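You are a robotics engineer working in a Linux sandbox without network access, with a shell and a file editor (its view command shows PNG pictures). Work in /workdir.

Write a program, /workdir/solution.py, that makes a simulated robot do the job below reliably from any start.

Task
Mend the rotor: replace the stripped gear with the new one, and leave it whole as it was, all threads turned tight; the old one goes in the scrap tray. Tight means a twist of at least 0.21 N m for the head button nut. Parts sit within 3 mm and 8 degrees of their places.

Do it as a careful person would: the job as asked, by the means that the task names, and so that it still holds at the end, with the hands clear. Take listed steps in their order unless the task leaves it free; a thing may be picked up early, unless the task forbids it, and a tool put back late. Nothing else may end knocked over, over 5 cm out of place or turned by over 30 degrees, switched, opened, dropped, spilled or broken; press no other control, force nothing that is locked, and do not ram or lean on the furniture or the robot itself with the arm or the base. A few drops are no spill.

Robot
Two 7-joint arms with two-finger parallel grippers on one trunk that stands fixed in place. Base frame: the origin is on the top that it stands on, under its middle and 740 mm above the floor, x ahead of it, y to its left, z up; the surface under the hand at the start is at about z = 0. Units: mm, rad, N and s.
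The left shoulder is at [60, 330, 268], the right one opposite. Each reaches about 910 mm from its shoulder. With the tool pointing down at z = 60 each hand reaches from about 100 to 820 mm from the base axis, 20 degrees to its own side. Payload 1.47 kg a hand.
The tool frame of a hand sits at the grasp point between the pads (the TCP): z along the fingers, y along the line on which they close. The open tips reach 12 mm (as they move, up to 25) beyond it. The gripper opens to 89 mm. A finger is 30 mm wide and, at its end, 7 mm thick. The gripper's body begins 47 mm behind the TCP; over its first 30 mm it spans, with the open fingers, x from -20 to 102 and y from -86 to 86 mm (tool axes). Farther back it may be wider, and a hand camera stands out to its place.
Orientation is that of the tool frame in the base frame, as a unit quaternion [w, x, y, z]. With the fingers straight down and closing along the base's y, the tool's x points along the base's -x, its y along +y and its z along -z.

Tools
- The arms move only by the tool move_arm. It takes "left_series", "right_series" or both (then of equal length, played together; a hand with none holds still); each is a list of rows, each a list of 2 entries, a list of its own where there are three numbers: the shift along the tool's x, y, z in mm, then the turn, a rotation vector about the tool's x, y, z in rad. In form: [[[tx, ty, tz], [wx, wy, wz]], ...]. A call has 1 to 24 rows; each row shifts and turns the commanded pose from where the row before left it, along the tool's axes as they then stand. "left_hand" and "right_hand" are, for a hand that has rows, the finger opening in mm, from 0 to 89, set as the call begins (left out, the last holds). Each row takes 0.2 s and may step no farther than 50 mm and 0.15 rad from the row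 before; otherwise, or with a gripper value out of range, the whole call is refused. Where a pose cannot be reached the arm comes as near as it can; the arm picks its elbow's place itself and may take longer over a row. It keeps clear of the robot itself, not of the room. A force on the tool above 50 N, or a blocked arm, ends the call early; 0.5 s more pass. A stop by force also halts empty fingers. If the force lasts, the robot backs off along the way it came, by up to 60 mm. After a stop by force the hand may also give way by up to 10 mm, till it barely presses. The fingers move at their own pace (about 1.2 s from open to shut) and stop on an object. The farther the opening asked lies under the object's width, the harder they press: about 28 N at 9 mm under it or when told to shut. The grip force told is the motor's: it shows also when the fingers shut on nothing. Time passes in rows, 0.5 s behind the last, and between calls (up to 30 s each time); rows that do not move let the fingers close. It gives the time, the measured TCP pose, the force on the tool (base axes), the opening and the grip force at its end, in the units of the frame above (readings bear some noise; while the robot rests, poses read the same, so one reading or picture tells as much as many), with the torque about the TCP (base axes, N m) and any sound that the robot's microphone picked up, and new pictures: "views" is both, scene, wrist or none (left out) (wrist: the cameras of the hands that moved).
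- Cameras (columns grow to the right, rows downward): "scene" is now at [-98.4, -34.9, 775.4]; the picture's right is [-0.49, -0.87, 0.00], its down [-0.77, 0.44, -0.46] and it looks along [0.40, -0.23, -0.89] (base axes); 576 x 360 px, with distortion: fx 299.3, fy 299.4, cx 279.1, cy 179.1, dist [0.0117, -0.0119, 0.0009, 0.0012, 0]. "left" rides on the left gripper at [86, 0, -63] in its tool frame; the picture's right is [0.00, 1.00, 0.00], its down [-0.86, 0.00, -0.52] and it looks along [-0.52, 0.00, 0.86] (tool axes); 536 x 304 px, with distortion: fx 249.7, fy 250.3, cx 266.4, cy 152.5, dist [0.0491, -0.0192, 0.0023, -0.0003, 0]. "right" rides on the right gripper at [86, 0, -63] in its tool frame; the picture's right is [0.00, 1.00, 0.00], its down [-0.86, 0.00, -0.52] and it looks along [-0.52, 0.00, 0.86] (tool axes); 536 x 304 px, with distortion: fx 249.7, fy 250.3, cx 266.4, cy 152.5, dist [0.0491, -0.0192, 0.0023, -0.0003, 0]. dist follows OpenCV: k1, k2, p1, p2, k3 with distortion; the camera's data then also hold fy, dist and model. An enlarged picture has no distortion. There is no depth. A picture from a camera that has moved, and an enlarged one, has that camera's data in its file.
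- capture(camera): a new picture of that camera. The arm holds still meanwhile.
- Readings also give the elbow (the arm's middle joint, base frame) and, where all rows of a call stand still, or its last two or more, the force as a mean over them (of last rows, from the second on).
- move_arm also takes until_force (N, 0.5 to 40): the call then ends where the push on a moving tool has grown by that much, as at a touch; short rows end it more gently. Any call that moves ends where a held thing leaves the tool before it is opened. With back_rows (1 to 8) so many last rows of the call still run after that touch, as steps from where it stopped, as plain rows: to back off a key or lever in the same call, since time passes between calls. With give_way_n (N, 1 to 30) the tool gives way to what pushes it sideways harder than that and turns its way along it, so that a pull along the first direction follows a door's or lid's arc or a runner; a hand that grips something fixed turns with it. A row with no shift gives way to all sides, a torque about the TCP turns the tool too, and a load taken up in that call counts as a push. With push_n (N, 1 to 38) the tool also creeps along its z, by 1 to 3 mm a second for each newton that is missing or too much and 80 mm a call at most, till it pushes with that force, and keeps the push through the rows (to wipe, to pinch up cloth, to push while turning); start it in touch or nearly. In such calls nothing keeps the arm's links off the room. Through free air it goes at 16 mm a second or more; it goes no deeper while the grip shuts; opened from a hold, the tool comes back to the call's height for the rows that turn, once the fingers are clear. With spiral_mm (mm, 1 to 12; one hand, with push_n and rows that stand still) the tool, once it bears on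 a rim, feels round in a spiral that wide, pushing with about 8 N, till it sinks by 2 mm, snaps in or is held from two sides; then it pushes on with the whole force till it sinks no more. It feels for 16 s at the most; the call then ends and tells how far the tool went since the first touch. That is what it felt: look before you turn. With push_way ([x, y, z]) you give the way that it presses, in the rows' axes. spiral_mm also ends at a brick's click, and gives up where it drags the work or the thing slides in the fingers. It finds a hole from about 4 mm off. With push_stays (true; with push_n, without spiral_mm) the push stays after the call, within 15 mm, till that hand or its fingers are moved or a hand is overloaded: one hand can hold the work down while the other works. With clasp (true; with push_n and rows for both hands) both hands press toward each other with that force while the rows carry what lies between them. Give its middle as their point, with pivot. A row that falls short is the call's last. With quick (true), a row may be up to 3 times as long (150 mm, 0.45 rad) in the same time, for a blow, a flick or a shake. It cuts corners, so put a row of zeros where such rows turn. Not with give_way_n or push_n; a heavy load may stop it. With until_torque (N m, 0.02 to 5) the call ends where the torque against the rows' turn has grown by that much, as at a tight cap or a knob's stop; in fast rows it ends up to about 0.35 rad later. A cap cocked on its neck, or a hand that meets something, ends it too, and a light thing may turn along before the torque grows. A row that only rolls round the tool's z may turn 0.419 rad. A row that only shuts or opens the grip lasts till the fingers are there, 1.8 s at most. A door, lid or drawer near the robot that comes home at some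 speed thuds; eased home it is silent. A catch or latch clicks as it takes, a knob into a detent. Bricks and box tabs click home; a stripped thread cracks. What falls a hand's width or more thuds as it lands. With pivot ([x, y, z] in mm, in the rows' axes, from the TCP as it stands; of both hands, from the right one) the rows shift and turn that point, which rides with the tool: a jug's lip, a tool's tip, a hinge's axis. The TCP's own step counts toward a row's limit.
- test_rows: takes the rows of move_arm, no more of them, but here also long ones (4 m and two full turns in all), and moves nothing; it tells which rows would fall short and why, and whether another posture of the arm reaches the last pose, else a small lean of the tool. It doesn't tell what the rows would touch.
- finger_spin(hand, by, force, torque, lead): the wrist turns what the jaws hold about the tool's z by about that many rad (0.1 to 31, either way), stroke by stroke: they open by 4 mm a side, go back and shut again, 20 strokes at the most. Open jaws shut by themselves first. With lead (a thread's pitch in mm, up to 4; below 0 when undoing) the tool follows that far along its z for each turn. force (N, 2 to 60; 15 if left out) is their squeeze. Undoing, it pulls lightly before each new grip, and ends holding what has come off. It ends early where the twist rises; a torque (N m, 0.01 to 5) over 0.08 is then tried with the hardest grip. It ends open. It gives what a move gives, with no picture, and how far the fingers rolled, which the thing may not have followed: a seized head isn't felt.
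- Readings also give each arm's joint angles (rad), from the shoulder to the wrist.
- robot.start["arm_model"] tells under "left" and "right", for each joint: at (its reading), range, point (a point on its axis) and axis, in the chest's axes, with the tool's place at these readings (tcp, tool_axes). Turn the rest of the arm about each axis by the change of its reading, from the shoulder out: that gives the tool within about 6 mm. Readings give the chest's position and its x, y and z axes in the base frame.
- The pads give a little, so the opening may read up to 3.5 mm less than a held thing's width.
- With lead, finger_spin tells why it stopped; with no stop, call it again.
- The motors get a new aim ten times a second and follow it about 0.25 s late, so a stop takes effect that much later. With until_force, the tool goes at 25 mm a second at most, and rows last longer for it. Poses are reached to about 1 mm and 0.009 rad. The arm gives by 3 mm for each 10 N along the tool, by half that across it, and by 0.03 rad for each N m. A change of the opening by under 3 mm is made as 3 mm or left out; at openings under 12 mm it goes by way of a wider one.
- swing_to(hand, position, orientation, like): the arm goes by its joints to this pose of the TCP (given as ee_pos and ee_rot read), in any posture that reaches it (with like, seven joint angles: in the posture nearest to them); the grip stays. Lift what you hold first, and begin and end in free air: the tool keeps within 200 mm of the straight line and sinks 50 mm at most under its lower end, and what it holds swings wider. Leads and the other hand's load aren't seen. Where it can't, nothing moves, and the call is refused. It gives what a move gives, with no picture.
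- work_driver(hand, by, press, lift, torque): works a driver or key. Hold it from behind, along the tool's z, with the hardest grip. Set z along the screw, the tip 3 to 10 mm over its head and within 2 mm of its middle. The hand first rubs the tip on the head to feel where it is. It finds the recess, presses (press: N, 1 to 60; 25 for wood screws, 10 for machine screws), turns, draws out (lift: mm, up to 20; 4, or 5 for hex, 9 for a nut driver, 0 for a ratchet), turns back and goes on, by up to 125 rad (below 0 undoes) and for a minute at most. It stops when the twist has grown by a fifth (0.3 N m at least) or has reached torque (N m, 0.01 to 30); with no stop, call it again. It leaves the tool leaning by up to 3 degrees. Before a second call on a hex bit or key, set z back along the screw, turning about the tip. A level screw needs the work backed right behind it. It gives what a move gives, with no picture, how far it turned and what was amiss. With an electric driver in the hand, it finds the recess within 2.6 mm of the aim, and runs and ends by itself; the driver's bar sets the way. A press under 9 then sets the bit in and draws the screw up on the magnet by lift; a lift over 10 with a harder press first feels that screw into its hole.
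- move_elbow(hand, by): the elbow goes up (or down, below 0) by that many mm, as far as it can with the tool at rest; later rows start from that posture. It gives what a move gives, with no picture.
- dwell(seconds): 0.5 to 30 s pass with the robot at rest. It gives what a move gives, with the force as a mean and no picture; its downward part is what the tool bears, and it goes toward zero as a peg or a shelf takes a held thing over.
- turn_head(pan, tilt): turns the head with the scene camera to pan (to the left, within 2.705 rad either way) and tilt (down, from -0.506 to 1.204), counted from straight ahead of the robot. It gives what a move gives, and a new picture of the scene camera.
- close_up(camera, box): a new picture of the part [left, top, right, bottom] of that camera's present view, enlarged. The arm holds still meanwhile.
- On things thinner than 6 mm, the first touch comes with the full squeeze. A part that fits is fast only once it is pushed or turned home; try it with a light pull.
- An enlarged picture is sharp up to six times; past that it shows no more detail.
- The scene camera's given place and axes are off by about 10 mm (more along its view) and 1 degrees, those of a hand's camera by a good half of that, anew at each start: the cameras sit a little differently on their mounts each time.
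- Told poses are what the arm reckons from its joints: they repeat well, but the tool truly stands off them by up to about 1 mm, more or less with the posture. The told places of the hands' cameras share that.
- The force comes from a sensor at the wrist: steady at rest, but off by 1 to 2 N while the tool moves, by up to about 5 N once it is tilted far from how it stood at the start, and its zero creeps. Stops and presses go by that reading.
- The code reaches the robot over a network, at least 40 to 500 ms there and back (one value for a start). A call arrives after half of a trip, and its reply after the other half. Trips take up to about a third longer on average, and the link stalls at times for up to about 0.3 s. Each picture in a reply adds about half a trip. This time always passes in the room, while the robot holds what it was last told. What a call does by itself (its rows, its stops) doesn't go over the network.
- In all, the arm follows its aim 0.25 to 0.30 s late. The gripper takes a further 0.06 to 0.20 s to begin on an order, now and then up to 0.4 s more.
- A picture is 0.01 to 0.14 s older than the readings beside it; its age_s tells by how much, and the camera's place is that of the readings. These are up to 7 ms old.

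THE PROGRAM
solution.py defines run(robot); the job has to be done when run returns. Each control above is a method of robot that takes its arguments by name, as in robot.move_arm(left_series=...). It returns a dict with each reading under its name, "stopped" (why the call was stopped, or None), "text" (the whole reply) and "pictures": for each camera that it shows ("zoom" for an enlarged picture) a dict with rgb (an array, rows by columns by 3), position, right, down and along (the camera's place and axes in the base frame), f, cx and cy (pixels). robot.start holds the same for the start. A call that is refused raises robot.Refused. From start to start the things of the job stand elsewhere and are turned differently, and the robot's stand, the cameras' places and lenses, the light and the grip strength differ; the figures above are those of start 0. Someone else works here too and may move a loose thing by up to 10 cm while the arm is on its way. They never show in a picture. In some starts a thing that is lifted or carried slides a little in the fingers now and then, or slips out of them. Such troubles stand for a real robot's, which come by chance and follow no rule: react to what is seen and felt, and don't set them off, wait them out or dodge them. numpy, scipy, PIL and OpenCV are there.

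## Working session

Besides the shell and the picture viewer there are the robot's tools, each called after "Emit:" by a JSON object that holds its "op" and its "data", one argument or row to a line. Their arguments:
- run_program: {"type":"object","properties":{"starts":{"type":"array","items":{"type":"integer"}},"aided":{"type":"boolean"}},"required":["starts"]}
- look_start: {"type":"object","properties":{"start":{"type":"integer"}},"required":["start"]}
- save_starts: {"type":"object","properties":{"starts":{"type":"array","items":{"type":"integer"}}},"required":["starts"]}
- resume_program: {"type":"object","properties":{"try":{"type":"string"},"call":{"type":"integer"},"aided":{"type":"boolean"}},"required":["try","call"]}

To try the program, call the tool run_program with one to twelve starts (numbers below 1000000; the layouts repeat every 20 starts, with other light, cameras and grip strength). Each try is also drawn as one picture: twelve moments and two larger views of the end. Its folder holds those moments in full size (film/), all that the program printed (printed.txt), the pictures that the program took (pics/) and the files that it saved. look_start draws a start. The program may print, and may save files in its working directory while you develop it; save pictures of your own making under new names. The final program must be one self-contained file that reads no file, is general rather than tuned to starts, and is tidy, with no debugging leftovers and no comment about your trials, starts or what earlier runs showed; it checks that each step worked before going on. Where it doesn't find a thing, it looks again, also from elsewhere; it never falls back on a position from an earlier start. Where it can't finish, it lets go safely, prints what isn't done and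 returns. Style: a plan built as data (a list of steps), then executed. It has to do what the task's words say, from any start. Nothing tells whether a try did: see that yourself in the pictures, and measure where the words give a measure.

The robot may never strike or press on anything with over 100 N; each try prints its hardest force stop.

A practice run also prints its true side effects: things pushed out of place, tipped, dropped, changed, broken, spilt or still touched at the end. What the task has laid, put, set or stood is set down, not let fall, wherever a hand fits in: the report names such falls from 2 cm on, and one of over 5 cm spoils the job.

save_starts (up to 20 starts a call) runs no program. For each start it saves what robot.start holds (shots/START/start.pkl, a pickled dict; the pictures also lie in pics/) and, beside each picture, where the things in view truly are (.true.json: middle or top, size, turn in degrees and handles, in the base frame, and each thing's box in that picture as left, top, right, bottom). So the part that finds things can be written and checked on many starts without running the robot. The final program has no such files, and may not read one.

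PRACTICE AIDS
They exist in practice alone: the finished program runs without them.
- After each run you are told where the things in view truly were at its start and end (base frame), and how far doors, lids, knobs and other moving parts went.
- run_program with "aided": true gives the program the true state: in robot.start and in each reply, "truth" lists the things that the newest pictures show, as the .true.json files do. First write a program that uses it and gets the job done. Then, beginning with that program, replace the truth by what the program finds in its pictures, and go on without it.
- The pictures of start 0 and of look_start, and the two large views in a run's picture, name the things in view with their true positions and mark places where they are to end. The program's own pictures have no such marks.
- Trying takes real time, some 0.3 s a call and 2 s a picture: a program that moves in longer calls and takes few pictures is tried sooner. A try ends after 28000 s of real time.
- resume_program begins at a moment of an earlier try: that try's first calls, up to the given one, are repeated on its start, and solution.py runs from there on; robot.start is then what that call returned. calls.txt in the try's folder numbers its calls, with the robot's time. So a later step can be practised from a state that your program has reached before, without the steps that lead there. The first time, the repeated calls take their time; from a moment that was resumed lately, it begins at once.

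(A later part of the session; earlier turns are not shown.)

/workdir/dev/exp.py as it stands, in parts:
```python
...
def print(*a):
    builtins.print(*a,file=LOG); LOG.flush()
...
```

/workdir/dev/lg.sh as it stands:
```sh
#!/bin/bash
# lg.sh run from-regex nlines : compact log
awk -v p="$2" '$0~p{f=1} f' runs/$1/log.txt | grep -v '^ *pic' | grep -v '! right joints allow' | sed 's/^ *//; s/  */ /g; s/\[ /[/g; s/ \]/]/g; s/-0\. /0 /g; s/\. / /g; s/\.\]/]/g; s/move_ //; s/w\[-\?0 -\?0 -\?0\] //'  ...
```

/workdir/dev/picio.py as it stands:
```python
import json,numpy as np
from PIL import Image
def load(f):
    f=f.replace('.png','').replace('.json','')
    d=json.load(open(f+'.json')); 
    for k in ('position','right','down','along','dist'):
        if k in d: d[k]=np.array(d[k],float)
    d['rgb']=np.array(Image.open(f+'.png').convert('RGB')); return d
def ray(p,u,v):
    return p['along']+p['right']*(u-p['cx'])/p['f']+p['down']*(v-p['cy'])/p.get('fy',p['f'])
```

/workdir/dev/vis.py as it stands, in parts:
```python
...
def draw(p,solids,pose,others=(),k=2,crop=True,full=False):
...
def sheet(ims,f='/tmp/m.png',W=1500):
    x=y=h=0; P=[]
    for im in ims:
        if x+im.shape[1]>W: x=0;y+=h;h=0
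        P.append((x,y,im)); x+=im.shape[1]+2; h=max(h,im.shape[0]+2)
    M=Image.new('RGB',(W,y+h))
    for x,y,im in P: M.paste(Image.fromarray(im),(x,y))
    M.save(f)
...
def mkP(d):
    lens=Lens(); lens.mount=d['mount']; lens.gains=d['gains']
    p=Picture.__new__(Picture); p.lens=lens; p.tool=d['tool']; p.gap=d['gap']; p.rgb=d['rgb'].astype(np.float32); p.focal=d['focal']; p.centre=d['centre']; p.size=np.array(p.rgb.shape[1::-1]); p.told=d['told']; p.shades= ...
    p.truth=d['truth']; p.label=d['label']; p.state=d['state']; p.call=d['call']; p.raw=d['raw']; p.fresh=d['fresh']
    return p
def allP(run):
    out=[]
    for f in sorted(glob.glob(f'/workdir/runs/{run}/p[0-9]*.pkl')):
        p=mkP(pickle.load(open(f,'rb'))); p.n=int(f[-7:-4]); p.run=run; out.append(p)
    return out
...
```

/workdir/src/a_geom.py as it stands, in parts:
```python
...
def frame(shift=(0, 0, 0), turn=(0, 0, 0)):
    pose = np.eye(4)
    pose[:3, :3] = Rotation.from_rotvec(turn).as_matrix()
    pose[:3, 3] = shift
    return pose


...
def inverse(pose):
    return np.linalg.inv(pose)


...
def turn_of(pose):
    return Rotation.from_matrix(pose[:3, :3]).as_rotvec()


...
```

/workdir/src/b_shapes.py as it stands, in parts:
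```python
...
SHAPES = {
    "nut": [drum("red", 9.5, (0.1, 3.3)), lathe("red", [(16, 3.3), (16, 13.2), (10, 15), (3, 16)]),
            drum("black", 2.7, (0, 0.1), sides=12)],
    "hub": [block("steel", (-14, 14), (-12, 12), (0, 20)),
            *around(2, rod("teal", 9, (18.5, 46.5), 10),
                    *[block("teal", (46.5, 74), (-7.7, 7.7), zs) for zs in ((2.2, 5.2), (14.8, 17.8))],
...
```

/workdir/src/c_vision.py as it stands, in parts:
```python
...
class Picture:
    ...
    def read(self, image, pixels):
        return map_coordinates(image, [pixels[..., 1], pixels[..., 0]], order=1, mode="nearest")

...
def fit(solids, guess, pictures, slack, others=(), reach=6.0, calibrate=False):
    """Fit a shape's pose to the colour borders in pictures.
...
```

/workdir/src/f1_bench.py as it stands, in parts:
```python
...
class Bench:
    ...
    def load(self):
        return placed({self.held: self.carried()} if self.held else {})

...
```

Emit:
{"op": "run_program", "data": {
  "starts": [41,43,44,45,46,49,51,52,54,55,56,57],
  "aided": true
}}

```text
start 41: the program ran to its end; ended at 971 s after 563 calls; force stops 0; side effects: none; picture: runs/028_start41/film.png
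truly, at the start (base frame, mm): mast stand middle [301.0, -149.0, 88.0], turned -146.0 degrees; tail drive gear middle [301.0, -149.0, 39.0], turned -146.0 degrees; new gear middle [131.0, 58.0, 18.0], turned 106.0 degrees; bearing bridge middle [308.0, -159.0, 96.0], turned -146.0 degrees; swashplate middle [308.0, -159.0, 105.0], turned -146.0 degrees; swash driver middle [301.0, -149.0, 124.0], turned -146.0 degrees; rotor hub middle [301.0, -149.0, 145.0], turned -146.0 degrees; head button nut middle [301.0, -149.0, 163.0], turned -146.0 degrees; stripped gear middle [301.0, -149.0, 54.0], turned -146.0 degrees; scrap top [314.0, -401.0, 13.0], turned -90.0 degrees; rotor leaflet middle [548.0, -120.0, 133.0], turned -92.0 degrees; grey kit board middle [286.0, -141.0, 11.0], turned -90.0 degrees; scrap tray middle [314.0, -401.0, 22.0], turned -90.0 degrees
truly, at the end (base frame, mm): mast stand middle [301.0, -149.0, 88.0], turned -146.0 degrees; tail drive gear middle [301.0, -149.0, 39.0], turned -146.0 degrees; new gear middle [302.0, -149.0, 54.0], turned -146.0 degrees; bearing bridge middle [309.0, -159.0, 96.0], turned -145.0 degrees; swashplate middle [309.0, -159.0, 105.0], turned -145.0 degrees; swash driver middle [302.0, -149.0, 124.0], turned -145.0 degrees; rotor hub middle [302.0, -149.0, 145.0], turned -146.0 degrees; head button nut middle [301.0, -149.0, 163.0], turned -52.0 degrees; stripped gear middle [315.0, -400.0, 24.0], turned 45.0 degrees; scrap top [314.0, -401.0, 13.0], turned -90.0 degrees; scrap tray middle [314.0, -401.0, 22.0], turned -90.0 degrees; grey kit board middle [286.0, -141.0, 11.0], turned -90.0 degrees; rotor leaflet middle [548.0, -120.0, 133.0], turned -92.0 degrees
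mount collar: stopped in row 1 (right hand): the held thing left the tool; the commanded pose is now the measured one
mount collar: stopped in row 2 (right hand): the held thing left the tool; the commanded pose is now the measured one
The nut is tight at 0.30 N m.
The rotor is mended.
t 971.3 calls 563 pics 119

start 43: the program ran to its end; ended at 894 s after 504 calls; force stops 0; side effects: none; picture: runs/028_start43/film.png
truly, at the start (base frame, mm): mast stand middle [268.0, -181.0, 88.0], turned -75.0 degrees; tail drive gear middle [268.0, -181.0, 39.0], turned -75.0 degrees; new gear middle [154.0, 25.0, 20.0], turned 33.0 degrees; bearing bridge middle [280.0, -177.0, 96.0], turned -75.0 degrees; swashplate middle [279.0, -178.0, 105.0], turned -75.0 degrees; swash driver middle [268.0, -181.0, 124.0], turned -75.0 degrees; rotor hub middle [268.0, -181.0, 145.0], turned -75.0 degrees; head button nut middle [268.0, -181.0, 163.0], turned -75.0 degrees; stripped gear middle [268.0, -181.0, 54.0], turned -75.0 degrees; scrap top [320.0, -400.0, 13.0], turned -90.0 degrees; scrap tray middle [320.0, -400.0, 22.0], turned -90.0 degrees; rotor leaflet middle [555.0, -123.0, 133.0], turned -91.0 degrees; grey kit board middle [290.0, -140.0, 11.0], turned -90.0 degrees
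truly, at the end (base frame, mm): mast stand middle [268.0, -181.0, 88.0], turned -75.0 degrees; tail drive gear middle [268.0, -181.0, 39.0], turned -75.0 degrees; new gear middle [268.0, -181.0, 54.0], turned -15.0 degrees; bearing bridge middle [280.0, -177.0, 96.0], turned -75.0 degrees; swashplate middle [279.0, -178.0, 105.0], turned -75.0 degrees; swash driver middle [268.0, -181.0, 124.0], turned -75.0 degrees; rotor hub middle [268.0, -181.0, 145.0], turned -75.0 degrees; head button nut middle [268.0, -181.0, 163.0], turned 30.0 degrees; stripped gear middle [320.0, -400.0, 24.0], turned -135.0 degrees; scrap top [320.0, -400.0, 13.0], turned -90.0 degrees; scrap tray middle [320.0, -400.0, 22.0], turned -90.0 degrees; rotor leaflet middle [555.0, -123.0, 133.0], turned -91.0 degrees; grey kit board middle [290.0, -140.0, 11.0], turned -90.0 degrees
mount collar: stopped in row 1 (right hand): the held thing left the tool; the commanded pose is now the measured one
The nut is tight at 0.30 N m.
The rotor is mended.
t 894.3 calls 504 pics 104

start 44: the program ran to its end; ended at 929 s after 506 calls; force stops 0; side effects: none; picture: runs/028_start44/film.png
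truly, at the start (base frame, mm): mast stand middle [270.0, -135.0, 88.0], turned -94.0 degrees; tail drive gear middle [270.0, -135.0, 39.0], turned -94.0 degrees; new gear middle [168.0, 109.0, 20.0], turned -160.0 degrees; bearing bridge middle [282.0, -135.0, 96.0], turned -94.0 degrees; swashplate middle [282.0, -135.0, 105.0], turned -94.0 degrees; swash driver middle [270.0, -135.0, 124.0], turned -94.0 degrees; rotor hub middle [270.0, -135.0, 145.0], turned -94.0 degrees; head button nut middle [270.0, -135.0, 163.0], turned -94.0 degrees; stripped gear middle [270.0, -135.0, 54.0], turned -94.0 degrees; scrap top [320.0, -350.0, 13.0], turned -90.0 degrees; rotor leaflet middle [556.0, -68.0, 133.0], turned -88.0 degrees; grey kit board middle [290.0, -90.0, 11.0], turned -90.0 degrees; scrap tray middle [320.0, -350.0, 22.0], turned -90.0 degrees
truly, at the end (base frame, mm): mast stand middle [270.0, -134.0, 88.0], turned -94.0 degrees; tail drive gear middle [270.0, -135.0, 39.0], turned -94.0 degrees; new gear middle [270.0, -135.0, 54.0], turned 27.0 degrees; bearing bridge middle [283.0, -135.0, 96.0], turned -94.0 degrees; swashplate middle [282.0, -135.0, 105.0], turned -93.0 degrees; swash driver middle [270.0, -135.0, 124.0], turned -94.0 degrees; rotor hub middle [270.0, -134.0, 145.0], turned -94.0 degrees; head button nut middle [270.0, -134.0, 163.0], turned 16.0 degrees; stripped gear middle [320.0, -350.0, 24.0], turned -135.0 degrees; scrap top [320.0, -350.0, 13.0], turned -90.0 degrees; scrap tray middle [320.0, -350.0, 22.0], turned -90.0 degrees; grey kit board middle [290.0, -90.0, 11.0], turned -90.0 degrees; rotor leaflet middle [556.0, -68.0, 133.0], turned -88.0 degrees; field tray middle [95.0, 580.0, 15.0], turned 0.0 degrees
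set_aside collar: the collar has slipped from the fingers
mount new gear: stopped in row 15 (right hand): the held thing left the tool; the commanded pose is now the measured one
The nut is tight at 0.32 N m.
The rotor is mended.
t 929.1 calls 506 pics 109

start 45: the program ran to its end; ended at 808 s after 465 calls; force stops 0; side effects: none; picture: runs/028_start45/film.png
truly, at the start (base frame, mm): mast stand middle [271.0, -179.0, 88.0], turned -74.0 degrees; tail drive gear middle [271.0, -179.0, 39.0], turned -74.0 degrees; new gear middle [149.0, 24.0, 20.0], turned 99.0 degrees; bearing bridge middle [283.0, -175.0, 96.0], turned -74.0 degrees; swashplate middle [282.0, -175.0, 105.0], turned -74.0 degrees; swash driver middle [271.0, -179.0, 124.0], turned -74.0 degrees; rotor hub middle [271.0, -179.0, 145.0], turned -74.0 degrees; head button nut middle [271.0, -179.0, 163.0], turned -74.0 degrees; stripped gear middle [271.0, -179.0, 54.0], turned -74.0 degrees; scrap top [315.0, -402.0, 13.0], turned -89.0 degrees; rotor leaflet middle [544.0, -122.0, 133.0], turned -91.0 degrees; scrap tray middle [315.0, -402.0, 22.0], turned -89.0 degrees; grey kit board middle [280.0, -143.0, 11.0], turned -89.0 degrees
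truly, at the end (base frame, mm): mast stand middle [271.0, -179.0, 88.0], turned -74.0 degrees; tail drive gear middle [271.0, -179.0, 39.0], turned -77.0 degrees; new gear middle [271.0, -179.0, 54.0], turned 46.0 degrees; bearing bridge middle [283.0, -175.0, 96.0], turned -74.0 degrees; swashplate middle [283.0, -175.0, 105.0], turned -74.0 degrees; swash driver middle [271.0, -179.0, 124.0], turned -74.0 degrees; rotor hub middle [271.0, -178.0, 145.0], turned -74.0 degrees; head button nut middle [271.0, -179.0, 163.0], turned 29.0 degrees; stripped gear middle [316.0, -402.0, 24.0], turned -133.0 degrees; scrap top [316.0, -402.0, 13.0], turned -89.0 degrees; scrap tray middle [316.0, -402.0, 22.0], turned -89.0 degrees; rotor leaflet middle [544.0, -122.0, 133.0], turned -91.0 degrees; grey kit board middle [280.0, -143.0, 11.0], turned -89.0 degrees
The nut is tight at 0.31 N m.
The rotor is mended.
t 808.3 calls 465 pics 91

start 46: the program ran to its end; ended at 1228 s after 621 calls; force stops 0; side effects: none; picture: runs/028_start46/film.png
truly, at the start (base frame, mm): mast stand middle [304.0, -150.0, 88.0], turned -94.0 degrees; tail drive gear middle [304.0, -150.0, 39.0], turned -94.0 degrees; new gear middle [144.0, 58.0, 19.0], turned 94.0 degrees; bearing bridge middle [316.0, -151.0, 96.0], turned -94.0 degrees; swashplate middle [316.0, -151.0, 105.0], turned -94.0 degrees; swash driver middle [304.0, -150.0, 124.0], turned -94.0 degrees; rotor hub middle [304.0, -150.0, 145.0], turned -94.0 degrees; head button nut middle [304.0, -150.0, 163.0], turned -94.0 degrees; stripped gear middle [304.0, -150.0, 54.0], turned -94.0 degrees; scrap top [320.0, -400.0, 13.0], turned -90.0 degrees; scrap tray middle [320.0, -400.0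, 22.0], turned -90.0 degrees; grey kit board middle [290.0, -140.0, 11.0], turned -90.0 degrees; rotor leaflet middle [554.0, -221.0, 133.0], turned -88.0 degrees
truly, at the end (base frame, mm): mast stand middle [304.0, -150.0, 88.0], turned -94.0 degrees; tail drive gear middle [304.0, -150.0, 39.0], turned -94.0 degrees; new gear middle [304.0, -150.0, 54.0], turned 86.0 degrees; bearing bridge middle [316.0, -151.0, 96.0], turned -94.0 degrees; swashplate middle [316.0, -151.0, 105.0], turned -95.0 degrees; swash driver middle [304.0, -150.0, 124.0], turned 86.0 degrees; rotor hub middle [304.0, -151.0, 145.0], turned 85.0 degrees; head button nut middle [304.0, -150.0, 163.0], turned 4.0 degrees; stripped gear middle [320.0, -401.0, 24.0], turned -136.0 degrees; scrap top [320.0, -400.0, 13.0], turned -90.0 degrees; scrap tray middle [320.0, -400.0, 22.0], turned -90.0 degrees; rotor leaflet middle [554.0, -221.0, 133.0], turned -88.0 degrees; grey kit board middle [290.0, -140.0, 11.0], turned -90.0 degrees
set_aside driver: stopped in row 13 (right hand): the held thing left the tool; the commanded pose is now the measured one
set_aside driver: stopped in row 12 (right hand): the held thing left the tool; the commanded pose is now the measured one
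set_aside collar: the collar has slipped from the fingers
mount hub: the hub is no longer where it was
The nut is tight at 0.32 N m.
The rotor is mended.
t 1227.4 calls 621 pics 143

start 49: the program ran to its end; ended at 820 s after 450 calls; force stops 0; side effects: none; picture: runs/028_start49/film.png
truly, at the start (base frame, mm): mast stand middle [294.0, -157.0, 88.0], turned -76.0 degrees; tail drive gear middle [294.0, -157.0, 39.0], turned -76.0 degrees; new gear middle [144.0, 51.0, 20.0], turned -123.0 degrees; bearing bridge middle [306.0, -154.0, 96.0], turned -76.0 degrees; swashplate middle [305.0, -154.0, 105.0], turned -76.0 degrees; swash driver middle [294.0, -157.0, 124.0], turned -76.0 degrees; rotor hub middle [294.0, -157.0, 145.0], turned -76.0 degrees; head button nut middle [294.0, -157.0, 163.0], turned -76.0 degrees; stripped gear middle [294.0, -157.0, 54.0], turned -76.0 degrees; scrap top [311.0, -402.0, 13.0], turned -90.0 degrees; scrap tray middle [311.0, -402.0, 22.0], turned -90.0 degrees; grey kit board middle [282.0, -142.0, 11.0], turned -90.0 degrees; rotor leaflet middle [550.0, -193.0, 133.0], turned -90.0 degrees
truly, at the end (base frame, mm): mast stand middle [294.0, -157.0, 88.0], turned -76.0 degrees; tail drive gear middle [293.0, -157.0, 39.0], turned -80.0 degrees; new gear middle [294.0, -157.0, 54.0], turned -135.0 degrees; bearing bridge middle [306.0, -154.0, 96.0], turned -76.0 degrees; swashplate middle [305.0, -154.0, 105.0], turned -76.0 degrees; swash driver middle [293.0, -157.0, 124.0], turned -76.0 degrees; rotor hub middle [294.0, -156.0, 145.0], turned -76.0 degrees; head button nut middle [294.0, -157.0, 163.0], turned 38.0 degrees; stripped gear middle [309.0, -401.0, 24.0], turned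 -135.0 degrees; scrap top [311.0, -402.0, 13.0], turned -90.0 degrees; scrap tray middle [311.0, -402.0, 22.0], turned -90.0 degrees; rotor leaflet middle [550.0, -193.0, 133.0], turned -90.0 degrees; grey kit board middle [282.0, -142.0, 11.0], turned -90.0 degrees; field tray middle [95.0, 530.0, 15.0], turned 0.0 degrees
The nut is tight at 0.34 N m.
The rotor is mended.
t 819.4 calls 450 pics 91

start 51: the program ran to its end; ended at 963 s after 518 calls; force stops 0; side effects: none; picture: runs/028_start51/film.png
truly, at the start (base frame, mm): mast stand middle [305.0, -140.0, 88.0], turned -85.0 degrees; tail drive gear middle [305.0, -140.0, 39.0], turned -85.0 degrees; new gear middle [140.0, 61.0, 19.0], turned 170.0 degrees; bearing bridge middle [317.0, -139.0, 96.0], turned -85.0 degrees; swashplate middle [317.0, -139.0, 105.0], turned -85.0 degrees; swash driver middle [305.0, -140.0, 124.0], turned -85.0 degrees; rotor hub middle [305.0, -140.0, 145.0], turned -85.0 degrees; head button nut middle [305.0, -140.0, 163.0], turned -85.0 degrees; stripped gear middle [305.0, -140.0, 54.0], turned -85.0 degrees; scrap top [320.0, -400.0, 13.0], turned -90.0 degrees; rotor leaflet middle [557.0, -134.0, 133.0], turned -90.0 degrees; grey kit board middle [290.0, -140.0, 11.0], turned -90.0 degrees; scrap tray middle [320.0, -400.0, 22.0], turned -90.0 degrees
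truly, at the end (base frame, mm): mast stand middle [305.0, -140.0, 88.0], turned -85.0 degrees; tail drive gear middle [305.0, -140.0, 39.0], turned -85.0 degrees; new gear middle [305.0, -139.0, 54.0], turned 155.0 degrees; bearing bridge middle [317.0, -139.0, 96.0], turned -86.0 degrees; swashplate middle [317.0, -139.0, 105.0], turned -86.0 degrees; swash driver middle [305.0, -140.0, 124.0], turned -86.0 degrees; rotor hub middle [305.0, -140.0, 145.0], turned -86.0 degrees; head button nut middle [305.0, -140.0, 163.0], turned 16.0 degrees; stripped gear middle [320.0, -399.0, 24.0], turned -135.0 degrees; scrap top [320.0, -400.0, 13.0], turned -90.0 degrees; scrap tray middle [320.0, -400.0, 22.0], turned -90.0 degrees; rotor leaflet middle [557.0, -134.0, 133.0], turned -90.0 degrees; grey kit board middle [290.0, -140.0, 11.0], turned -90.0 degrees
mount swashplate: the swashplate is no longer where it was
start_thread nut: stopped in row 5 (right hand): the held thing left the tool; the commanded pose is now the measured one
The nut is tight at 0.30 N m.
The rotor is mended.
t 963.3 calls 518 pics 116

start 52: the program ran to its end; ended at 784 s after 462 calls; force stops 0; side effects: none; picture: runs/028_start52/film.png
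truly, at the start (base frame, mm): mast stand middle [293.0, -144.0, 88.0], turned -91.0 degrees; tail drive gear middle [293.0, -144.0, 39.0], turned -91.0 degrees; new gear middle [142.0, -69.0, 19.0], turned -117.0 degrees; bearing bridge middle [305.0, -144.0, 96.0], turned -91.0 degrees; swashplate middle [305.0, -144.0, 105.0], turned -91.0 degrees; swash driver middle [293.0, -144.0, 124.0], turned -91.0 degrees; rotor hub middle [293.0, -144.0, 145.0], turned -91.0 degrees; head button nut middle [293.0, -144.0, 163.0], turned -91.0 degrees; stripped gear middle [293.0, -144.0, 54.0], turned -91.0 degrees; scrap top [320.0, -400.0, 13.0], turned -90.0 degrees; rotor leaflet middle [549.0, -136.0, 133.0], turned -91.0 degrees; scrap tray middle [320.0, -400.0, 22.0], turned -90.0 degrees; grey kit board middle [290.0, -140.0, 11.0], turned -90.0 degrees
truly, at the end (base frame, mm): mast stand middle [292.0, -144.0, 88.0], turned -91.0 degrees; tail drive gear middle [292.0, -144.0, 39.0], turned -91.0 degrees; new gear middle [293.0, -145.0, 54.0], turned -152.0 degrees; bearing bridge middle [305.0, -145.0, 96.0], turned -91.0 degrees; swashplate middle [304.0, -145.0, 105.0], turned -91.0 degrees; swash driver middle [292.0, -145.0, 124.0], turned -91.0 degrees; rotor hub middle [292.0, -144.0, 145.0], turned -92.0 degrees; head button nut middle [292.0, -144.0, 163.0], turned 7.0 degrees; stripped gear middle [319.0, -400.0, 24.0], turned -135.0 degrees; scrap top [320.0, -400.0, 13.0], turned -90.0 degrees; scrap tray middle [320.0, -400.0, 22.0], turned -90.0 degrees; rotor leaflet middle [549.0, -136.0, 133.0], turned -91.0 degrees; grey kit board middle [290.0, -140.0, 11.0], turned -90.0 degrees
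The nut is tight at 0.31 N m.
The rotor is mended.
t 783.6 calls 462 pics 91

start 54: the program ran to its end; ended at 748 s after 449 calls; force stops 0; side effects: none; picture: runs/028_start54/film.png
truly, at the start (base frame, mm): mast stand middle [293.0, -175.0, 88.0], turned -125.0 degrees; tail drive gear middle [293.0, -175.0, 39.0], turned -125.0 degrees; new gear middle [162.0, 47.0, 20.0], turned -120.0 degrees; bearing bridge middle [303.0, -183.0, 96.0], turned -125.0 degrees; swashplate middle [303.0, -182.0, 105.0], turned -125.0 degrees; swash driver middle [293.0, -175.0, 124.0], turned -125.0 degrees; rotor hub middle [293.0, -175.0, 145.0], turned -125.0 degrees; head button nut middle [293.0, -175.0, 163.0], turned -125.0 degrees; stripped gear middle [293.0, -175.0, 54.0], turned -125.0 degrees; scrap top [316.0, -391.0, 13.0], turned -90.0 degrees; rotor leaflet middle [556.0, -161.0, 133.0], turned -90.0 degrees; scrap tray middle [316.0, -391.0, 22.0], turned -90.0 degrees; grey kit board middle [285.0, -131.0, 11.0], turned -90.0 degrees
truly, at the end (base frame, mm): mast stand middle [293.0, -175.0, 88.0], turned -125.0 degrees; tail drive gear middle [293.0, -175.0, 39.0], turned -130.0 degrees; new gear middle [293.0, -175.0, 54.0], turned 175.0 degrees; bearing bridge middle [303.0, -182.0, 96.0], turned -125.0 degrees; swashplate middle [303.0, -182.0, 105.0], turned -126.0 degrees; swash driver middle [293.0, -175.0, 124.0], turned -125.0 degrees; rotor hub middle [293.0, -175.0, 145.0], turned -125.0 degrees; head button nut middle [293.0, -175.0, 163.0], turned -26.0 degrees; stripped gear middle [317.0, -389.0, 24.0], turned -135.0 degrees; scrap top [316.0, -391.0, 13.0], turned -90.0 degrees; scrap tray middle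 [316.0, -391.0, 22.0], turned -90.0 degrees; rotor leaflet middle [556.0, -161.0, 133.0], turned -90.0 degrees; grey kit board middle [285.0, -131.0, 11.0], turned -90.0 degrees
The nut is tight at 0.31 N m.
The rotor is mended.
t 747.5 calls 449 pics 91

start 55: the program ran to its end; ended at 433 s after 220 calls; force stops 0; side effects: none; picture: runs/028_start55/film.png
truly, at the start (base frame, mm): mast stand middle [265.0, -186.0, 88.0], turned -79.0 degrees; tail drive gear middle [265.0, -186.0, 39.0], turned -79.0 degrees; new gear middle [155.0, 25.0, 20.0], turned -13.0 degrees; bearing bridge middle [278.0, -183.0, 96.0], turned -79.0 degrees; swashplate middle [277.0, -183.0, 105.0], turned -79.0 degrees; swash driver middle [265.0, -186.0, 124.0], turned -79.0 degrees; rotor hub middle [265.0, -186.0, 145.0], turned -79.0 degrees; head button nut middle [265.0, -186.0, 163.0], turned -79.0 degrees; stripped gear middle [265.0, -186.0, 54.0], turned -79.0 degrees; scrap top [320.0, -400.0, 13.0], turned -90.0 degrees; scrap tray middle [320.0, -400.0, 22.0], turned -90.0 degrees; rotor leaflet middle [556.0, -108.0, 133.0], turned -91.0 degrees; grey kit board middle [290.0, -140.0, 11.0], turned -90.0 degrees
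truly, at the end (base frame, mm): mast stand middle [265.0, -186.0, 88.0], turned -79.0 degrees; tail drive gear middle [265.0, -186.0, 39.0], turned -79.0 degrees; new gear middle [155.0, 25.0, 20.0], turned -13.0 degrees; shaft collar middle [265.0, -186.0, 72.0], turned -79.0 degrees; bearing bridge middle [366.0, -127.0, 26.0], turned 105.0 degrees; swashplate middle [248.0, 171.0, 21.0], turned 14.0 degrees; swash driver middle [323.0, 134.0, 16.0], turned -120.0 degrees; rotor hub middle [389.0, 56.0, 19.0], turned -90.0 degrees; head button nut middle [379.0, 165.0, 17.0], turned -38.0 degrees; stripped gear middle [265.0, -186.0, 54.0], turned -79.0 degrees; scrap top [320.0, -400.0, 13.0], turned -90.0 degrees; rotor leaflet middle [556.0, -108.0, 133.0], turned -91.0 degrees; grey kit board middle [290.0, -140.0, 11.0], turned -90.0 degrees; scrap tray middle [320.0, -400.0, 22.0], turned -90.0 degrees; field tray middle [95.0, 530.0, 15.0], turned 0.0 degrees
set_aside bridge: the bridge did not come to stand where it should
set_aside bridge: the bridge did not come to stand where it should
set_aside bridge: the bridge did not come to stand where it should
set_aside bridge: the bridge did not come to stand where it should
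set_aside bridge: the bridge did not come to stand where it should
set_aside bridge: the bridge did not come to stand where it should
Not done: set_aside bridge; set_aside collar; scrap old gear; mount new gear; mount collar; mount bridge; mount swashplate; mount driver; mount hub; start_thread nut; screw_down nut; tighten nut; inspect.
t 433.1 calls 220 pics 38

start 56: the program ran to its end; ended at 766 s after 441 calls; force stops 0; side effects: none; picture: runs/028_start56/film.png
truly, at the start (base frame, mm): mast stand middle [265.0, -180.0, 88.0], turned -116.0 degrees; tail drive gear middle [265.0, -180.0, 39.0], turned -116.0 degrees; new gear middle [158.0, 93.0, 20.0], turned 73.0 degrees; bearing bridge middle [276.0, -186.0, 96.0], turned -116.0 degrees; swashplate middle [275.0, -186.0, 105.0], turned -116.0 degrees; swash driver middle [265.0, -180.0, 124.0], turned -116.0 degrees; rotor hub middle [265.0, -180.0, 145.0], turned -116.0 degrees; head button nut middle [265.0, -180.0, 163.0], turned -116.0 degrees; stripped gear middle [265.0, -180.0, 54.0], turned -116.0 degrees; scrap top [320.0, -400.0, 13.0], turned -90.0 degrees; scrap tray middle [320.0, -400.0, 22.0], turned -90.0 degrees; rotor leaflet middle [554.0, -208.0, 133.0], turned -90.0 degrees; grey kit board middle [290.0, -140.0, 11.0], turned -90.0 degrees
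truly, at the end (base frame, mm): mast stand middle [265.0, -180.0, 88.0], turned -116.0 degrees; tail drive gear middle [265.0, -180.0, 39.0], turned -116.0 degrees; new gear middle [265.0, -180.0, 54.0], turned 4.0 degrees; bearing bridge middle [276.0, -186.0, 96.0], turned -116.0 degrees; swashplate middle [276.0, -186.0, 105.0], turned -117.0 degrees; swash driver middle [264.0, -180.0, 124.0], turned -116.0 degrees; rotor hub middle [265.0, -180.0, 145.0], turned -117.0 degrees; head button nut middle [265.0, -180.0, 163.0], turned -35.0 degrees; stripped gear middle [320.0, -400.0, 24.0], turned -135.0 degrees; scrap top [320.0, -400.0, 13.0], turned -90.0 degrees; scrap tray middle [320.0, -400.0, 22.0], turned -90.0 degrees; rotor leaflet middle [554.0, -208.0, 133.0], turned -90.0 degrees; grey kit board middle [290.0, -140.0, 11.0], turned -90.0 degrees
The nut is tight at 0.32 N m.
The rotor is mended.
t 765.7 calls 441 pics 91

start 57: the program ran to its end; ended at 769 s after 438 calls; force stops 0; side effects: none; picture: runs/028_start57/film.png
truly, at the start (base frame, mm): mast stand middle [247.0, -186.0, 88.0], turned -108.0 degrees; tail drive gear middle [247.0, -186.0, 39.0], turned -107.0 degrees; new gear middle [173.0, 76.0, 20.0], turned -121.0 degrees; bearing bridge middle [259.0, -189.0, 96.0], turned -107.0 degrees; swashplate middle [259.0, -189.0, 105.0], turned -107.0 degrees; swash driver middle [247.0, -186.0, 124.0], turned -107.0 degrees; rotor hub middle [247.0, -186.0, 145.0], turned -107.0 degrees; head button nut middle [247.0, -186.0, 163.0], turned -108.0 degrees; stripped gear middle [247.0, -186.0, 54.0], turned -107.0 degrees; scrap top [311.0, -389.0, 13.0], turned -89.0 degrees; scrap tray middle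 [311.0, -389.0, 22.0], turned -89.0 degrees; rotor leaflet middle [548.0, -217.0, 133.0], turned -91.0 degrees; grey kit board middle [276.0, -129.0, 11.0], turned -89.0 degrees
truly, at the end (base frame, mm): mast stand middle [247.0, -185.0, 88.0], turned -108.0 degrees; tail drive gear middle [247.0, -185.0, 39.0], turned -113.0 degrees; new gear middle [247.0, -185.0, 54.0], turned -167.0 degrees; bearing bridge middle [259.0, -189.0, 96.0], turned -108.0 degrees; swashplate middle [259.0, -188.0, 105.0], turned -108.0 degrees; swash driver middle [247.0, -185.0, 124.0], turned -108.0 degrees; rotor hub middle [247.0, -185.0, 145.0], turned -108.0 degrees; head button nut middle [247.0, -185.0, 163.0], turned -11.0 degrees; stripped gear middle [310.0, -388.0, 24.0], turned -134.0 degrees; scrap top [311.0, -389.0, 13.0], turned -89.0 degrees; scrap tray middle [311.0, -389.0, 22.0], turned -89.0 degrees; rotor leaflet middle [548.0, -217.0, 133.0], turned -91.0 degrees; grey kit board middle [276.0, -129.0, 11.0], turned -89.0 degrees
The nut is tight at 0.31 N m.
The rotor is mended.
t 769.4 calls 438 pics 91
```

```bash
cd /workdir; dev/lg.sh 028_start55 "> set_aside bridge" 75 230
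```

```text
> set_aside bridge
> get_hold bridge
> take_off bridge
> over_mast bridge [-35 0 26.9 180 180]
#133 t264.6 n4 d[0.9 1.7 -159.7] p[252.0,157.3,240.4] F[0.2,0.0,-0.2] Mz0.01 gap56.0/0.0 q[1.0,0.2,0.2,1.8,-0.0,1.2,-0.6] 
#134 t266.7 n7 d[-301.4 -66.1 -1.4] w[0.01 -0.01 0.05] {'right_hand': 44.0} p[258.9,-151.6,239.7] F[0.0,0.2,-0.3] Mz0.01 gap44.0/0.1 q[0.8,-0.7,-0.1,2.6,-0.1,1.3,-1.0] 
#135 t267.6 n1 d[0 -0.4 -0] p[258.9,-151.4,240.3] F[0.4,0.1,0.1] Mz0.0 gap44.0/0.1 q[0.8,-0.7,-0.1,2.6,-0.1,1.3,-1.0] 
> rotor_in_place
#136 t267.6 close_up 
fit 15s/1p agree 0.80 d[0.2 -0.3 0] -> [264.7 -186.2 9.1 -78.2 0]
< rotor_in_place True 
> reach_down bridge [257.7 -151.7 106 101.8 180]
#137 t274.1 n3 d[0 -0.4 134] {'until_force': 5} p[258.4,-151.8,106.7] F[0.6,0.0,0.5] Mz0.0 gap44.0/0.0 q[0.8,-0.5,-0.1,2.9,-0.1,0.8,-1.0] 
#138 t277.0 n8 d[0 0 0] {'give_way_n': 2,'right_hand': 19.0} p[258.1,-152.0,106.3] F[0.0,0.0,0.6] Mz0.01 gap30.0/27.9 q[0.8,-0.5,-0.1,2.9,-0.1,0.8,-1.0] 
> draw_off
#139 t281.6 n3 d[-0.4 -0.5 -97] {'until_force': 9} p[257.9,-152.0,203.0] F[0.3,0.0,-1.4] Mz-0.01 gap30.0/27.5 q[0.8,-0.7,-0.1,2.7,-0.1,1.1,-1.0] 
~ bridge [264.8 -185.6 176 -78] tilt 0
< draw_off held bridge [264.8 -185.9 175.8 -78 0.1] err [0 -0.3 -0.2] -0.0
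< take_off held bridge [264.8 -185.9 175.8 -78 0.1] err [0 -0.3 -0.2] -0.0
< get_hold held bridge [264.8 -185.9 175.8 -78 0.1] err [0 -0.3 -0.2] -0.0
> free_spot bridge
#140 t281.6 test_rows cpu1.3
< free_spot [372 -112 9 -89.9 0] held bridge [264.8 -185.9 175.8 -78 0.1] err [0 -0.3 -0.2] -0.0
> set_down [372 -112 9 -89.9 0]
> carry_to [372.3 -77.4 79.2 90 179.7]
#141 t286.6 n13 d[61.3 122.4 123.3] w[0 0 0.21] p[371.9,-76.8,79.4] F[0.6,0.0,-1.1] Mz0.0 gap30.0/28.0 q[0.8,0.0,-0.1,2.5,0.0,0.6,-0.9] 
~ bridge [371.5 -112 41 -90] tilt 5
DRIFT bridge [-0.7 -0.3 11.1] tilt 5 yaw -0
< carry_to held bridge [371.9 -111.3 52.1 -89.5 0.3] err [0.4 0.7 11.1] 0.5
> check_hold
#142 t286.6 close_up 
fit 6s/1p agree 0.50 d[-0.1 -0.1 0.2] -> [371.8 -111.2 52.3 -89.5 0.3]
< check_hold True held bridge [371.9 -111.3 52.1 -89.5 0.3] err [-0.6 0.7 11.1] 0.5
#143 t289.2 n2 d[0.2 0.2 53] {'until_force': 2.5} p[372.0,-77.0,46.8] F[0.2,-0.1,-1.3] Mz0.0 gap30.0/27.9 q[0.8,0.1,-0.1,2.5,0.0,0.5,-0.9] STOP stopped in row 2 (right hand): the force on the tool changed by as much as was asked; 
~ bridge [371.5 -112 10 -90] tilt 4
DRIFT bridge [-0.5 -0.5 9.5] tilt 4 yaw -0
RAISED Trouble('the bridge did not come to stand where it should')
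RAISED Trouble('the bridge did not come to stand where it should')
> recover bridge
#144 t290.8 n4 d[0 0 0] p[372.2,-76.9,47.0] F[0.3,-0.2,-1.2] Mz0.0 gap30.0/28.0 q[0.8,0.1,-0.1,2.5,0.0,0.5,-0.9] 
DRIFT bridge [-0.6 0.3 9.7] tilt 4 yaw -0
#145 t293.5 n10 d[0 -0.5 -193.2] p[371.8,-76.8,239.5] F[0.5,-0.1,-1.1] Mz-0.01 gap30.0/28.0 q[0.7,-0.2,-0.1,2.2,-0.0,1.1,-0.9] 
~ bridge [371.5 -112 203 -90] tilt 4
DRIFT bridge [-0.7 -0.2 9.2] tilt 4 yaw -0
> look_round
#146 t297.1 n14 d[-86.5 -58.2 -171.7] w[-0.29 0.37 1.54] p[239.0,-129.4,393.1] F[0.6,-0.7,-1.1] Mz0.04 gap30.0/27.9 q[0.4,-1.0,0.4,2.3,0.1,1.4,0.7] 
~ bridge [211 -128.5 319 180] tilt 26
DRIFT bridge [-18.4 -0.8 31.7] tilt 5 yaw 0
#147 t297.1 close_up 
~ collar [265 -186 65 -79] tilt 0
#148 t297.1 close_up 
> spot driver
fit 3s/2p agree 0.91 d[1.7 -0.6 -0.1] w[0 0 2.8] -> [319.4 135.2 8.9 61.2 0]
fit 3s/2p agree 0.31 d[-1.9 -0.5 -0.1] w[0 0 -1.6] -> [254.9 156.4 8.9 37.4 0]
< spot [319.4 135.2 8.9 -118.8 0] held bridge [216.7 -129.2 355.2 180 21.4] err [5.7 -0.7 36.2] -0.0
> spot hub
fit 11s/2p agree 0.96 d[-4 0 -1.2] w[0 0 -3.2] -> [386.3 58 7.8 90.5 0]
fit 11s/2p agree 0.32 d[0.1 3.9 -0.1] w[0 0 3.5] -> [386.2 154.4 8.9 89.5 0]
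fit 11s/2p agree 0.32 d[-2.6 -3.1 0.3] w[0 0 4.7] -> [386.9 -34.8 9.3 90.6 0]
< spot [386.3 58 7.8 -89.5 0] held bridge [216.7 -129.2 355.2 180 21.4] err [5.7 -0.7 36.2] -0.0
> spot new gear
fit 9s/2p agree 1.00 d[0.1 -0.1 1.3] w[0 0 -1] -> [152.2 24 10.3 47.7 0]
fit 9s/2p agree 0.25 d[-1 -0.9 -0.2] w[0 0 -0.9] -> [172 46.7 8.8 47.8 0]
fit 9s/2p agree 0.32 d[-0.9 0.6 -0.2] w[0 0 -0.5] -> [161 -4.3 8.8 48.2 0]
< spot [152.2 24 10.3 47.7 0] held bridge [216.7 -129.2 355.2 180 21.4] err [5.7 -0.7 36.2] -0.0
> spot nut
fit 3s/2p agree 0.92 d[-1.2 -3.6 -0.7] w[0 0 1.8] -> [374.8 166.4 8.3 1.8 0]
< spot [374.8 166.4 8.3 -120 0] held bridge [216.7 -129.2 355.2 180 21.4] err [5.7 -0.7 36.2] -0.0
> spot swashplate
fit 6s/2p agree 0.78 d[-0.9 0.4 0.2] w[0 0 -0.9] -> [247.1 160.4 9.2 -0.9 0]
< spot [247.1 160.4 9.2 15 0] held bridge [216.7 -129.2 355.2 180 21.4] err [5.7 -0.7 36.2] -0.0
> spot tray
fit 1s/2p agree 0.76 d[0.7 -3.2 -0.8] w[0 0 0.5] -> [320.7 -401.2 8.2 0.5 0]
fit 1s/2p agree 0.39 d[0.5 -5.5 0.5] w[0 0 0.5] -> [320.5 -381.5 9.5 0.5 0]
fit 1s/2p agree 0.77 d[0.8 16.1 -1.7] w[0 0 0.4] -> [320.8 -403.9 7.3 0.4 0]
```

```bash
cd /workdir && cat > /tmp/c.py <<'E'
exec(open('/workdir/dev/vis.py').read())
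ims=[]
for p in allP('028_start55'):
    if p.label[-1]=='check_hold' and p.state['held']=='bridge':
        B=p.tool@p.state['hold']; S=SHAPES['bridge']
        print(p.n,p.raw['bridge'])
        for slack,reach in (((1,1,5,0,0,0),8),((1,1,5,0,.1,0),8),((1,1,5,0,.1,0),14)):
            T,a=fit(S,B,[p],slack,reach=reach); d=inverse(B)@T; print('  ',d[:3,3].round(1),np.degrees(turn_of(d)).round(1),round(a,2))
        for dz,w in ((-4,0),(-8,.08),(-8,-.08)):
            T,a=fit(S,B@frame((0,0,dz),(0,w,0)),[p],(1,1,5,0,.1,0),reach=8); d=inverse(B)@T; print('  g',dz,w,d[:3,3].round(1),np.degrees(turn_of(d)).round(1),round(a,2))
        if not ims: ims+=[draw(p,S,B,k=1,crop=False),draw(p,S,T,k=1,crop=False)]
        else: break
sheet(ims)
E
python3 /tmp/c.py; grep -c . /dev/null; grep -h "DRIFT" runs/028*/log.txt | awk '{print $2,$3}' | sort | uniq -c | sort -rn | head -0; for r in runs/028*; do echo $r $(grep -h "DRIFT" $r/log.txt | awk '{print $2}' | uniq -c | tr -s ' \n' ' '); done
```

```text
20 {'name': 'bearing bridge', 'centre': [384.0, -112.0, 65.0], 'size': [152.0, 55.0, 34.0], 'yaw': -90.0, 'tilt': 5, 'foot_top_z': [41.0, 88.0]}
   [-0.1 -0.1  0.2] [-0. -0. -0.] 0.5
   [-0.2 -0.1 -4.5] [-0.   3.5  0. ] 0.73
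   [-0.2 -0.1 -4.5] [-0.   3.5  0. ] 0.73
  g -4 0 [-0.2 -0.1 -4.5] [-0.   3.5  0. ] 0.73
  g -8 0.08 [-0.1 -0.1 -4.6] [-0.   3.4 -0. ] 0.73
  g -8 -0.08 [-0.2 -0.1 -4.5] [-0.   3.5 -0. ] 0.72
23 {'name': 'bearing bridge', 'centre': [384.0, -154.0, 66.0], 'size': [152.0, 55.0, 34.0], 'yaw': -90.0, 'tilt': 4, 'foot_top_z': [43.0, 88.0]}
   [-0.4 -0.2  0.9] [-0.  0.  0.] 0.52
   [-0.2 -0.2 -3.7] [-0.  3.  0.] 0.74
   [-0.2 -0.2 -3.7] [-0.  3.  0.] 0.74
  g -4 0 [-0.2 -0.2 -3.7] [-0.  3.  0.] 0.75
  g -8 0.08 [-0.1 -0.2 -3.8] [0.  2.9 0. ] 0.75
  g -8 -0.08 [-0.3 -0.2 -3.7] [-0.  3.  0.] 0.74
0
runs/028_start41 1 new 6 collar
runs/028_start43 2 new 3 collar 1 driver
runs/028_start44 1 driver 3 collar 2 new 1 driver
runs/028_start45 1 new 2 driver
runs/028_start46 4 driver 2 collar 3 old 3 new
runs/028_start49 1 driver 1 bridge 1 new 2 bridge 1 swashplate
runs/028_start51 1 swashplate 1 new 14 collar 2 nut
runs/028_start52 1 new
runs/028_start54 1 new
runs/028_start55 52 bridge
runs/028_start56 1 new
runs/028_start57 1 new
```

```bash
cd /workdir && cat > /tmp/c.py <<'E'
exec(open('/workdir/dev/vis.py').read())
R={}
for run in sorted(os.listdir('runs')):
  if run[:3] in('021','028'):
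    for f in sorted(glob.glob(f'/workdir/runs/{run}/p[0-9]*.pkl')):
        d=pickle.load(open(f,'rb')); n=d['state']['held']
        if d['label'][-1]!='check_hold' or n not in('bridge','hub'): continue
        p=mkP(d); B=p.tool@p.state['hold']; S=SHAPES[n]
        T0,a0=fit(S,B,[p],(1,1,5,0,0,0),reach=8)
        T,a=fit(S,B,[p],(1,1,5,0,.1,0),reach=8); e=inverse(B)@T
        R.setdefault(n,[]).append([e[2,3],np.degrees(turn_of(e))[1],a,a0,(inverse(B)@T0)[2,3],p.raw[n]['tilt']])
for n,r in R.items():
    r=np.array(r); print(n,len(r)); print(np.percentile(r[r[:,5]<2],[0,5,50,95,100],axis=0).round(2)); print(r[r[:,5]>=2].round(2))
E
python3 /tmp/c.py; for s in 49 51; do grep -B3 -h "DRIFT \(bridge\|collar\)" runs/028_start$s/log.txt | sed 's/  */ /g' | cut -c1-150 | head -14; done; grep -n "hub \[" runs/028_start46/log.txt | grep "~" | sed 's/.*\(hub \[[^]]*\]\).*/\1/' | awk '{print}' | tr -s ' ' | uniq | head -20
```

```text
hub 39
[[-1.68 -1.53  0.75  0.72 -1.59  0.  ]
 [-1.52 -1.08  0.76  0.74 -0.87  0.  ]
 [-0.51  0.76  0.84  0.83  0.12  0.  ]
 [ 0.91  1.66  0.87  0.87  0.99  0.15]
 [ 1.25  1.84  0.88  0.89  1.24  1.  ]]
[[  1.45  -2.45   0.74   0.74  -0.19 180.  ]]
bridge 45
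[[-1.1  -7.77  0.44  0.22 -2.67  0.  ]
 [-0.84 -5.44  0.59  0.46 -0.72  0.  ]
 [ 0.25 -1.13  0.71  0.69  0.42  0.  ]
 [ 4.55 -0.63  0.76  0.74  1.03  1.  ]
 [ 6.56 -0.55  0.76  0.75  1.82  1.  ]]
[[-2.31  2.39  0.73  0.65 -3.26  4.  ]
 [-1.83  0.86  0.73  0.67 -2.22  2.  ]
 [-4.5   3.5   0.73  0.5   0.19  5.  ]
 [-3.66  2.97  0.74  0.52  0.88  4.  ]
 [-3.1   2.17  0.69  0.46 -0.79  4.  ]
 [-5.65  5.3   0.6   0.46 -0.27  7.  ]
 [-5.85  4.88  0.69  0.46 -0.61  6.  ]
 [-5.45  4.11  0.72  0.44 -0.12  5.  ]
 [-5.07  3.19  0.77  0.48 -0.16  4.  ]]
 > carry_to [ 168.6 -101.2 79.1 90. 179.8]
 #133 t270.8 move_ n12 d[ 39.1 -112.1 123. ] w[ 0. -0. 0.26] p[168.1,-101.9,79.3] F[-0.2,-0.4,-1.3] Mz-0.01 gap29.9/27.6 q[1.0,-0.5,0.2,3.0,0.2,0.7,-0
 ~ bridge [ 167.5 -137. 48. -90. ] tilt 2
 DRIFT bridge [-0.3 -0. 4.3] tilt 2 yaw 0
--
 < check_hold True held bridge [ 293.2 -156.7 212.8 -75.4 0.3] err [ 0.3 -0.4 -0.2] -0.4
 #249 t473.4 move_ n1 d[-0.3 -0. 37.3] w[ 0. -0. -0.] p[283.7,-122.9,203.4] F[-0.1,-0.4,-1.1] Mz0.0 gap29.9/27.8 q[0.9,-0.6,-0.1,2.6,-0.1,1.1,-1.0] 
 ~ bridge [ 292.9 -157.2 168. -75. ] tilt 4
 DRIFT bridge [-0.4 0.3 7.9] tilt 4 yaw 0
 > sink bridge 0.0
 #250 t475.9 move_ n3 d[ -0.7 0. 102.5] w[-0. -0. -0.] {'until_force': 4} p[284.1,-122.7,165.1] F[0.0,-0.6,-1.0] Mz0.0 gap29.9/27.7 q[0.9,-0.5,-0.1,2.
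 ~ bridge [ 292.9 -157.2 131. -75. ] tilt 3
 DRIFT bridge [-0.4 -0.2 6.6] tilt 3 yaw 0
 ~ collar [403. -28. 9. 40.] tilt 4
 #223 t442.5 move_ n2 d[ -6.5 -2.8 -18.7] w[-0. 0. -0.] p[402.2,-24.7,61.9] F[0.1,-0.2,-0.4] Mz-0.01 gap19.4/24.9 q[0.8,0.3,0.0,2.2,-0.5,0.8,-1.4] 
 ~ collar [403. -29. 28. 40.] tilt 4
 DRIFT collar [-2.1 1.3 3.1] tilt -11 yaw 0
--
 > carry_to [ 312. -139.3 240. 4.2 148.1]
 #224 t448.1 move_ n24 d[-148.8 -68.1 -99.5] w[ 0.91 -0.03 2.25] p[316.8,-133.2,225.5] F[0.1,0.2,-0.3] Mz-0.01 gap19.4/24.8 q[0.7,-0.1,-0.2,2.1,0.2,1.
 ~ collar [ 308. -135. 191. -98.] tilt 13
 DRIFT collar [-0.3 0.3 4.1] tilt 12 yaw 0
 #225 t449.3 move_ n2 d[-12.2 4.5 -9.5] w[ 0.06 -0.01 0.11] p[312.6,-139.2,240.8] F[0.1,0.4,-0.6] Mz0.0 gap19.4/24.8 q[0.7,-0.1,-0.2,2.1,0.2,1.6,0.4] 
 ~ collar [ 304. -140. 206. -105.] tilt 14
 DRIFT collar [0.4 0.1 4.1] tilt 14 yaw -0
--
 < check_hold True held collar [ 305.8 -139.8 207.3 -85.8 0.1] err [ 2.8 -0.8 2.3] 0.0
hub [ 304. -150. 135. -94.]
hub [ 303. -150. 176. -94.]
hub [391. 56. 51. -90.]
hub [391. 56. 9. -90.]
hub [388. 55. 9. -90.]
hub [338. 43. 9. -90.]
hub [312. 38. 9. -90.]
hub [313. 38. 29. -89.]
hub [ 305. -135. 194. 103.]
hub [ 304. -152. 211. 86.]
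hub [ 304. -152. 176. 86.]
hub [ 304. -151. 150. 86.]
hub [ 304. -151. 135. 86.]
```

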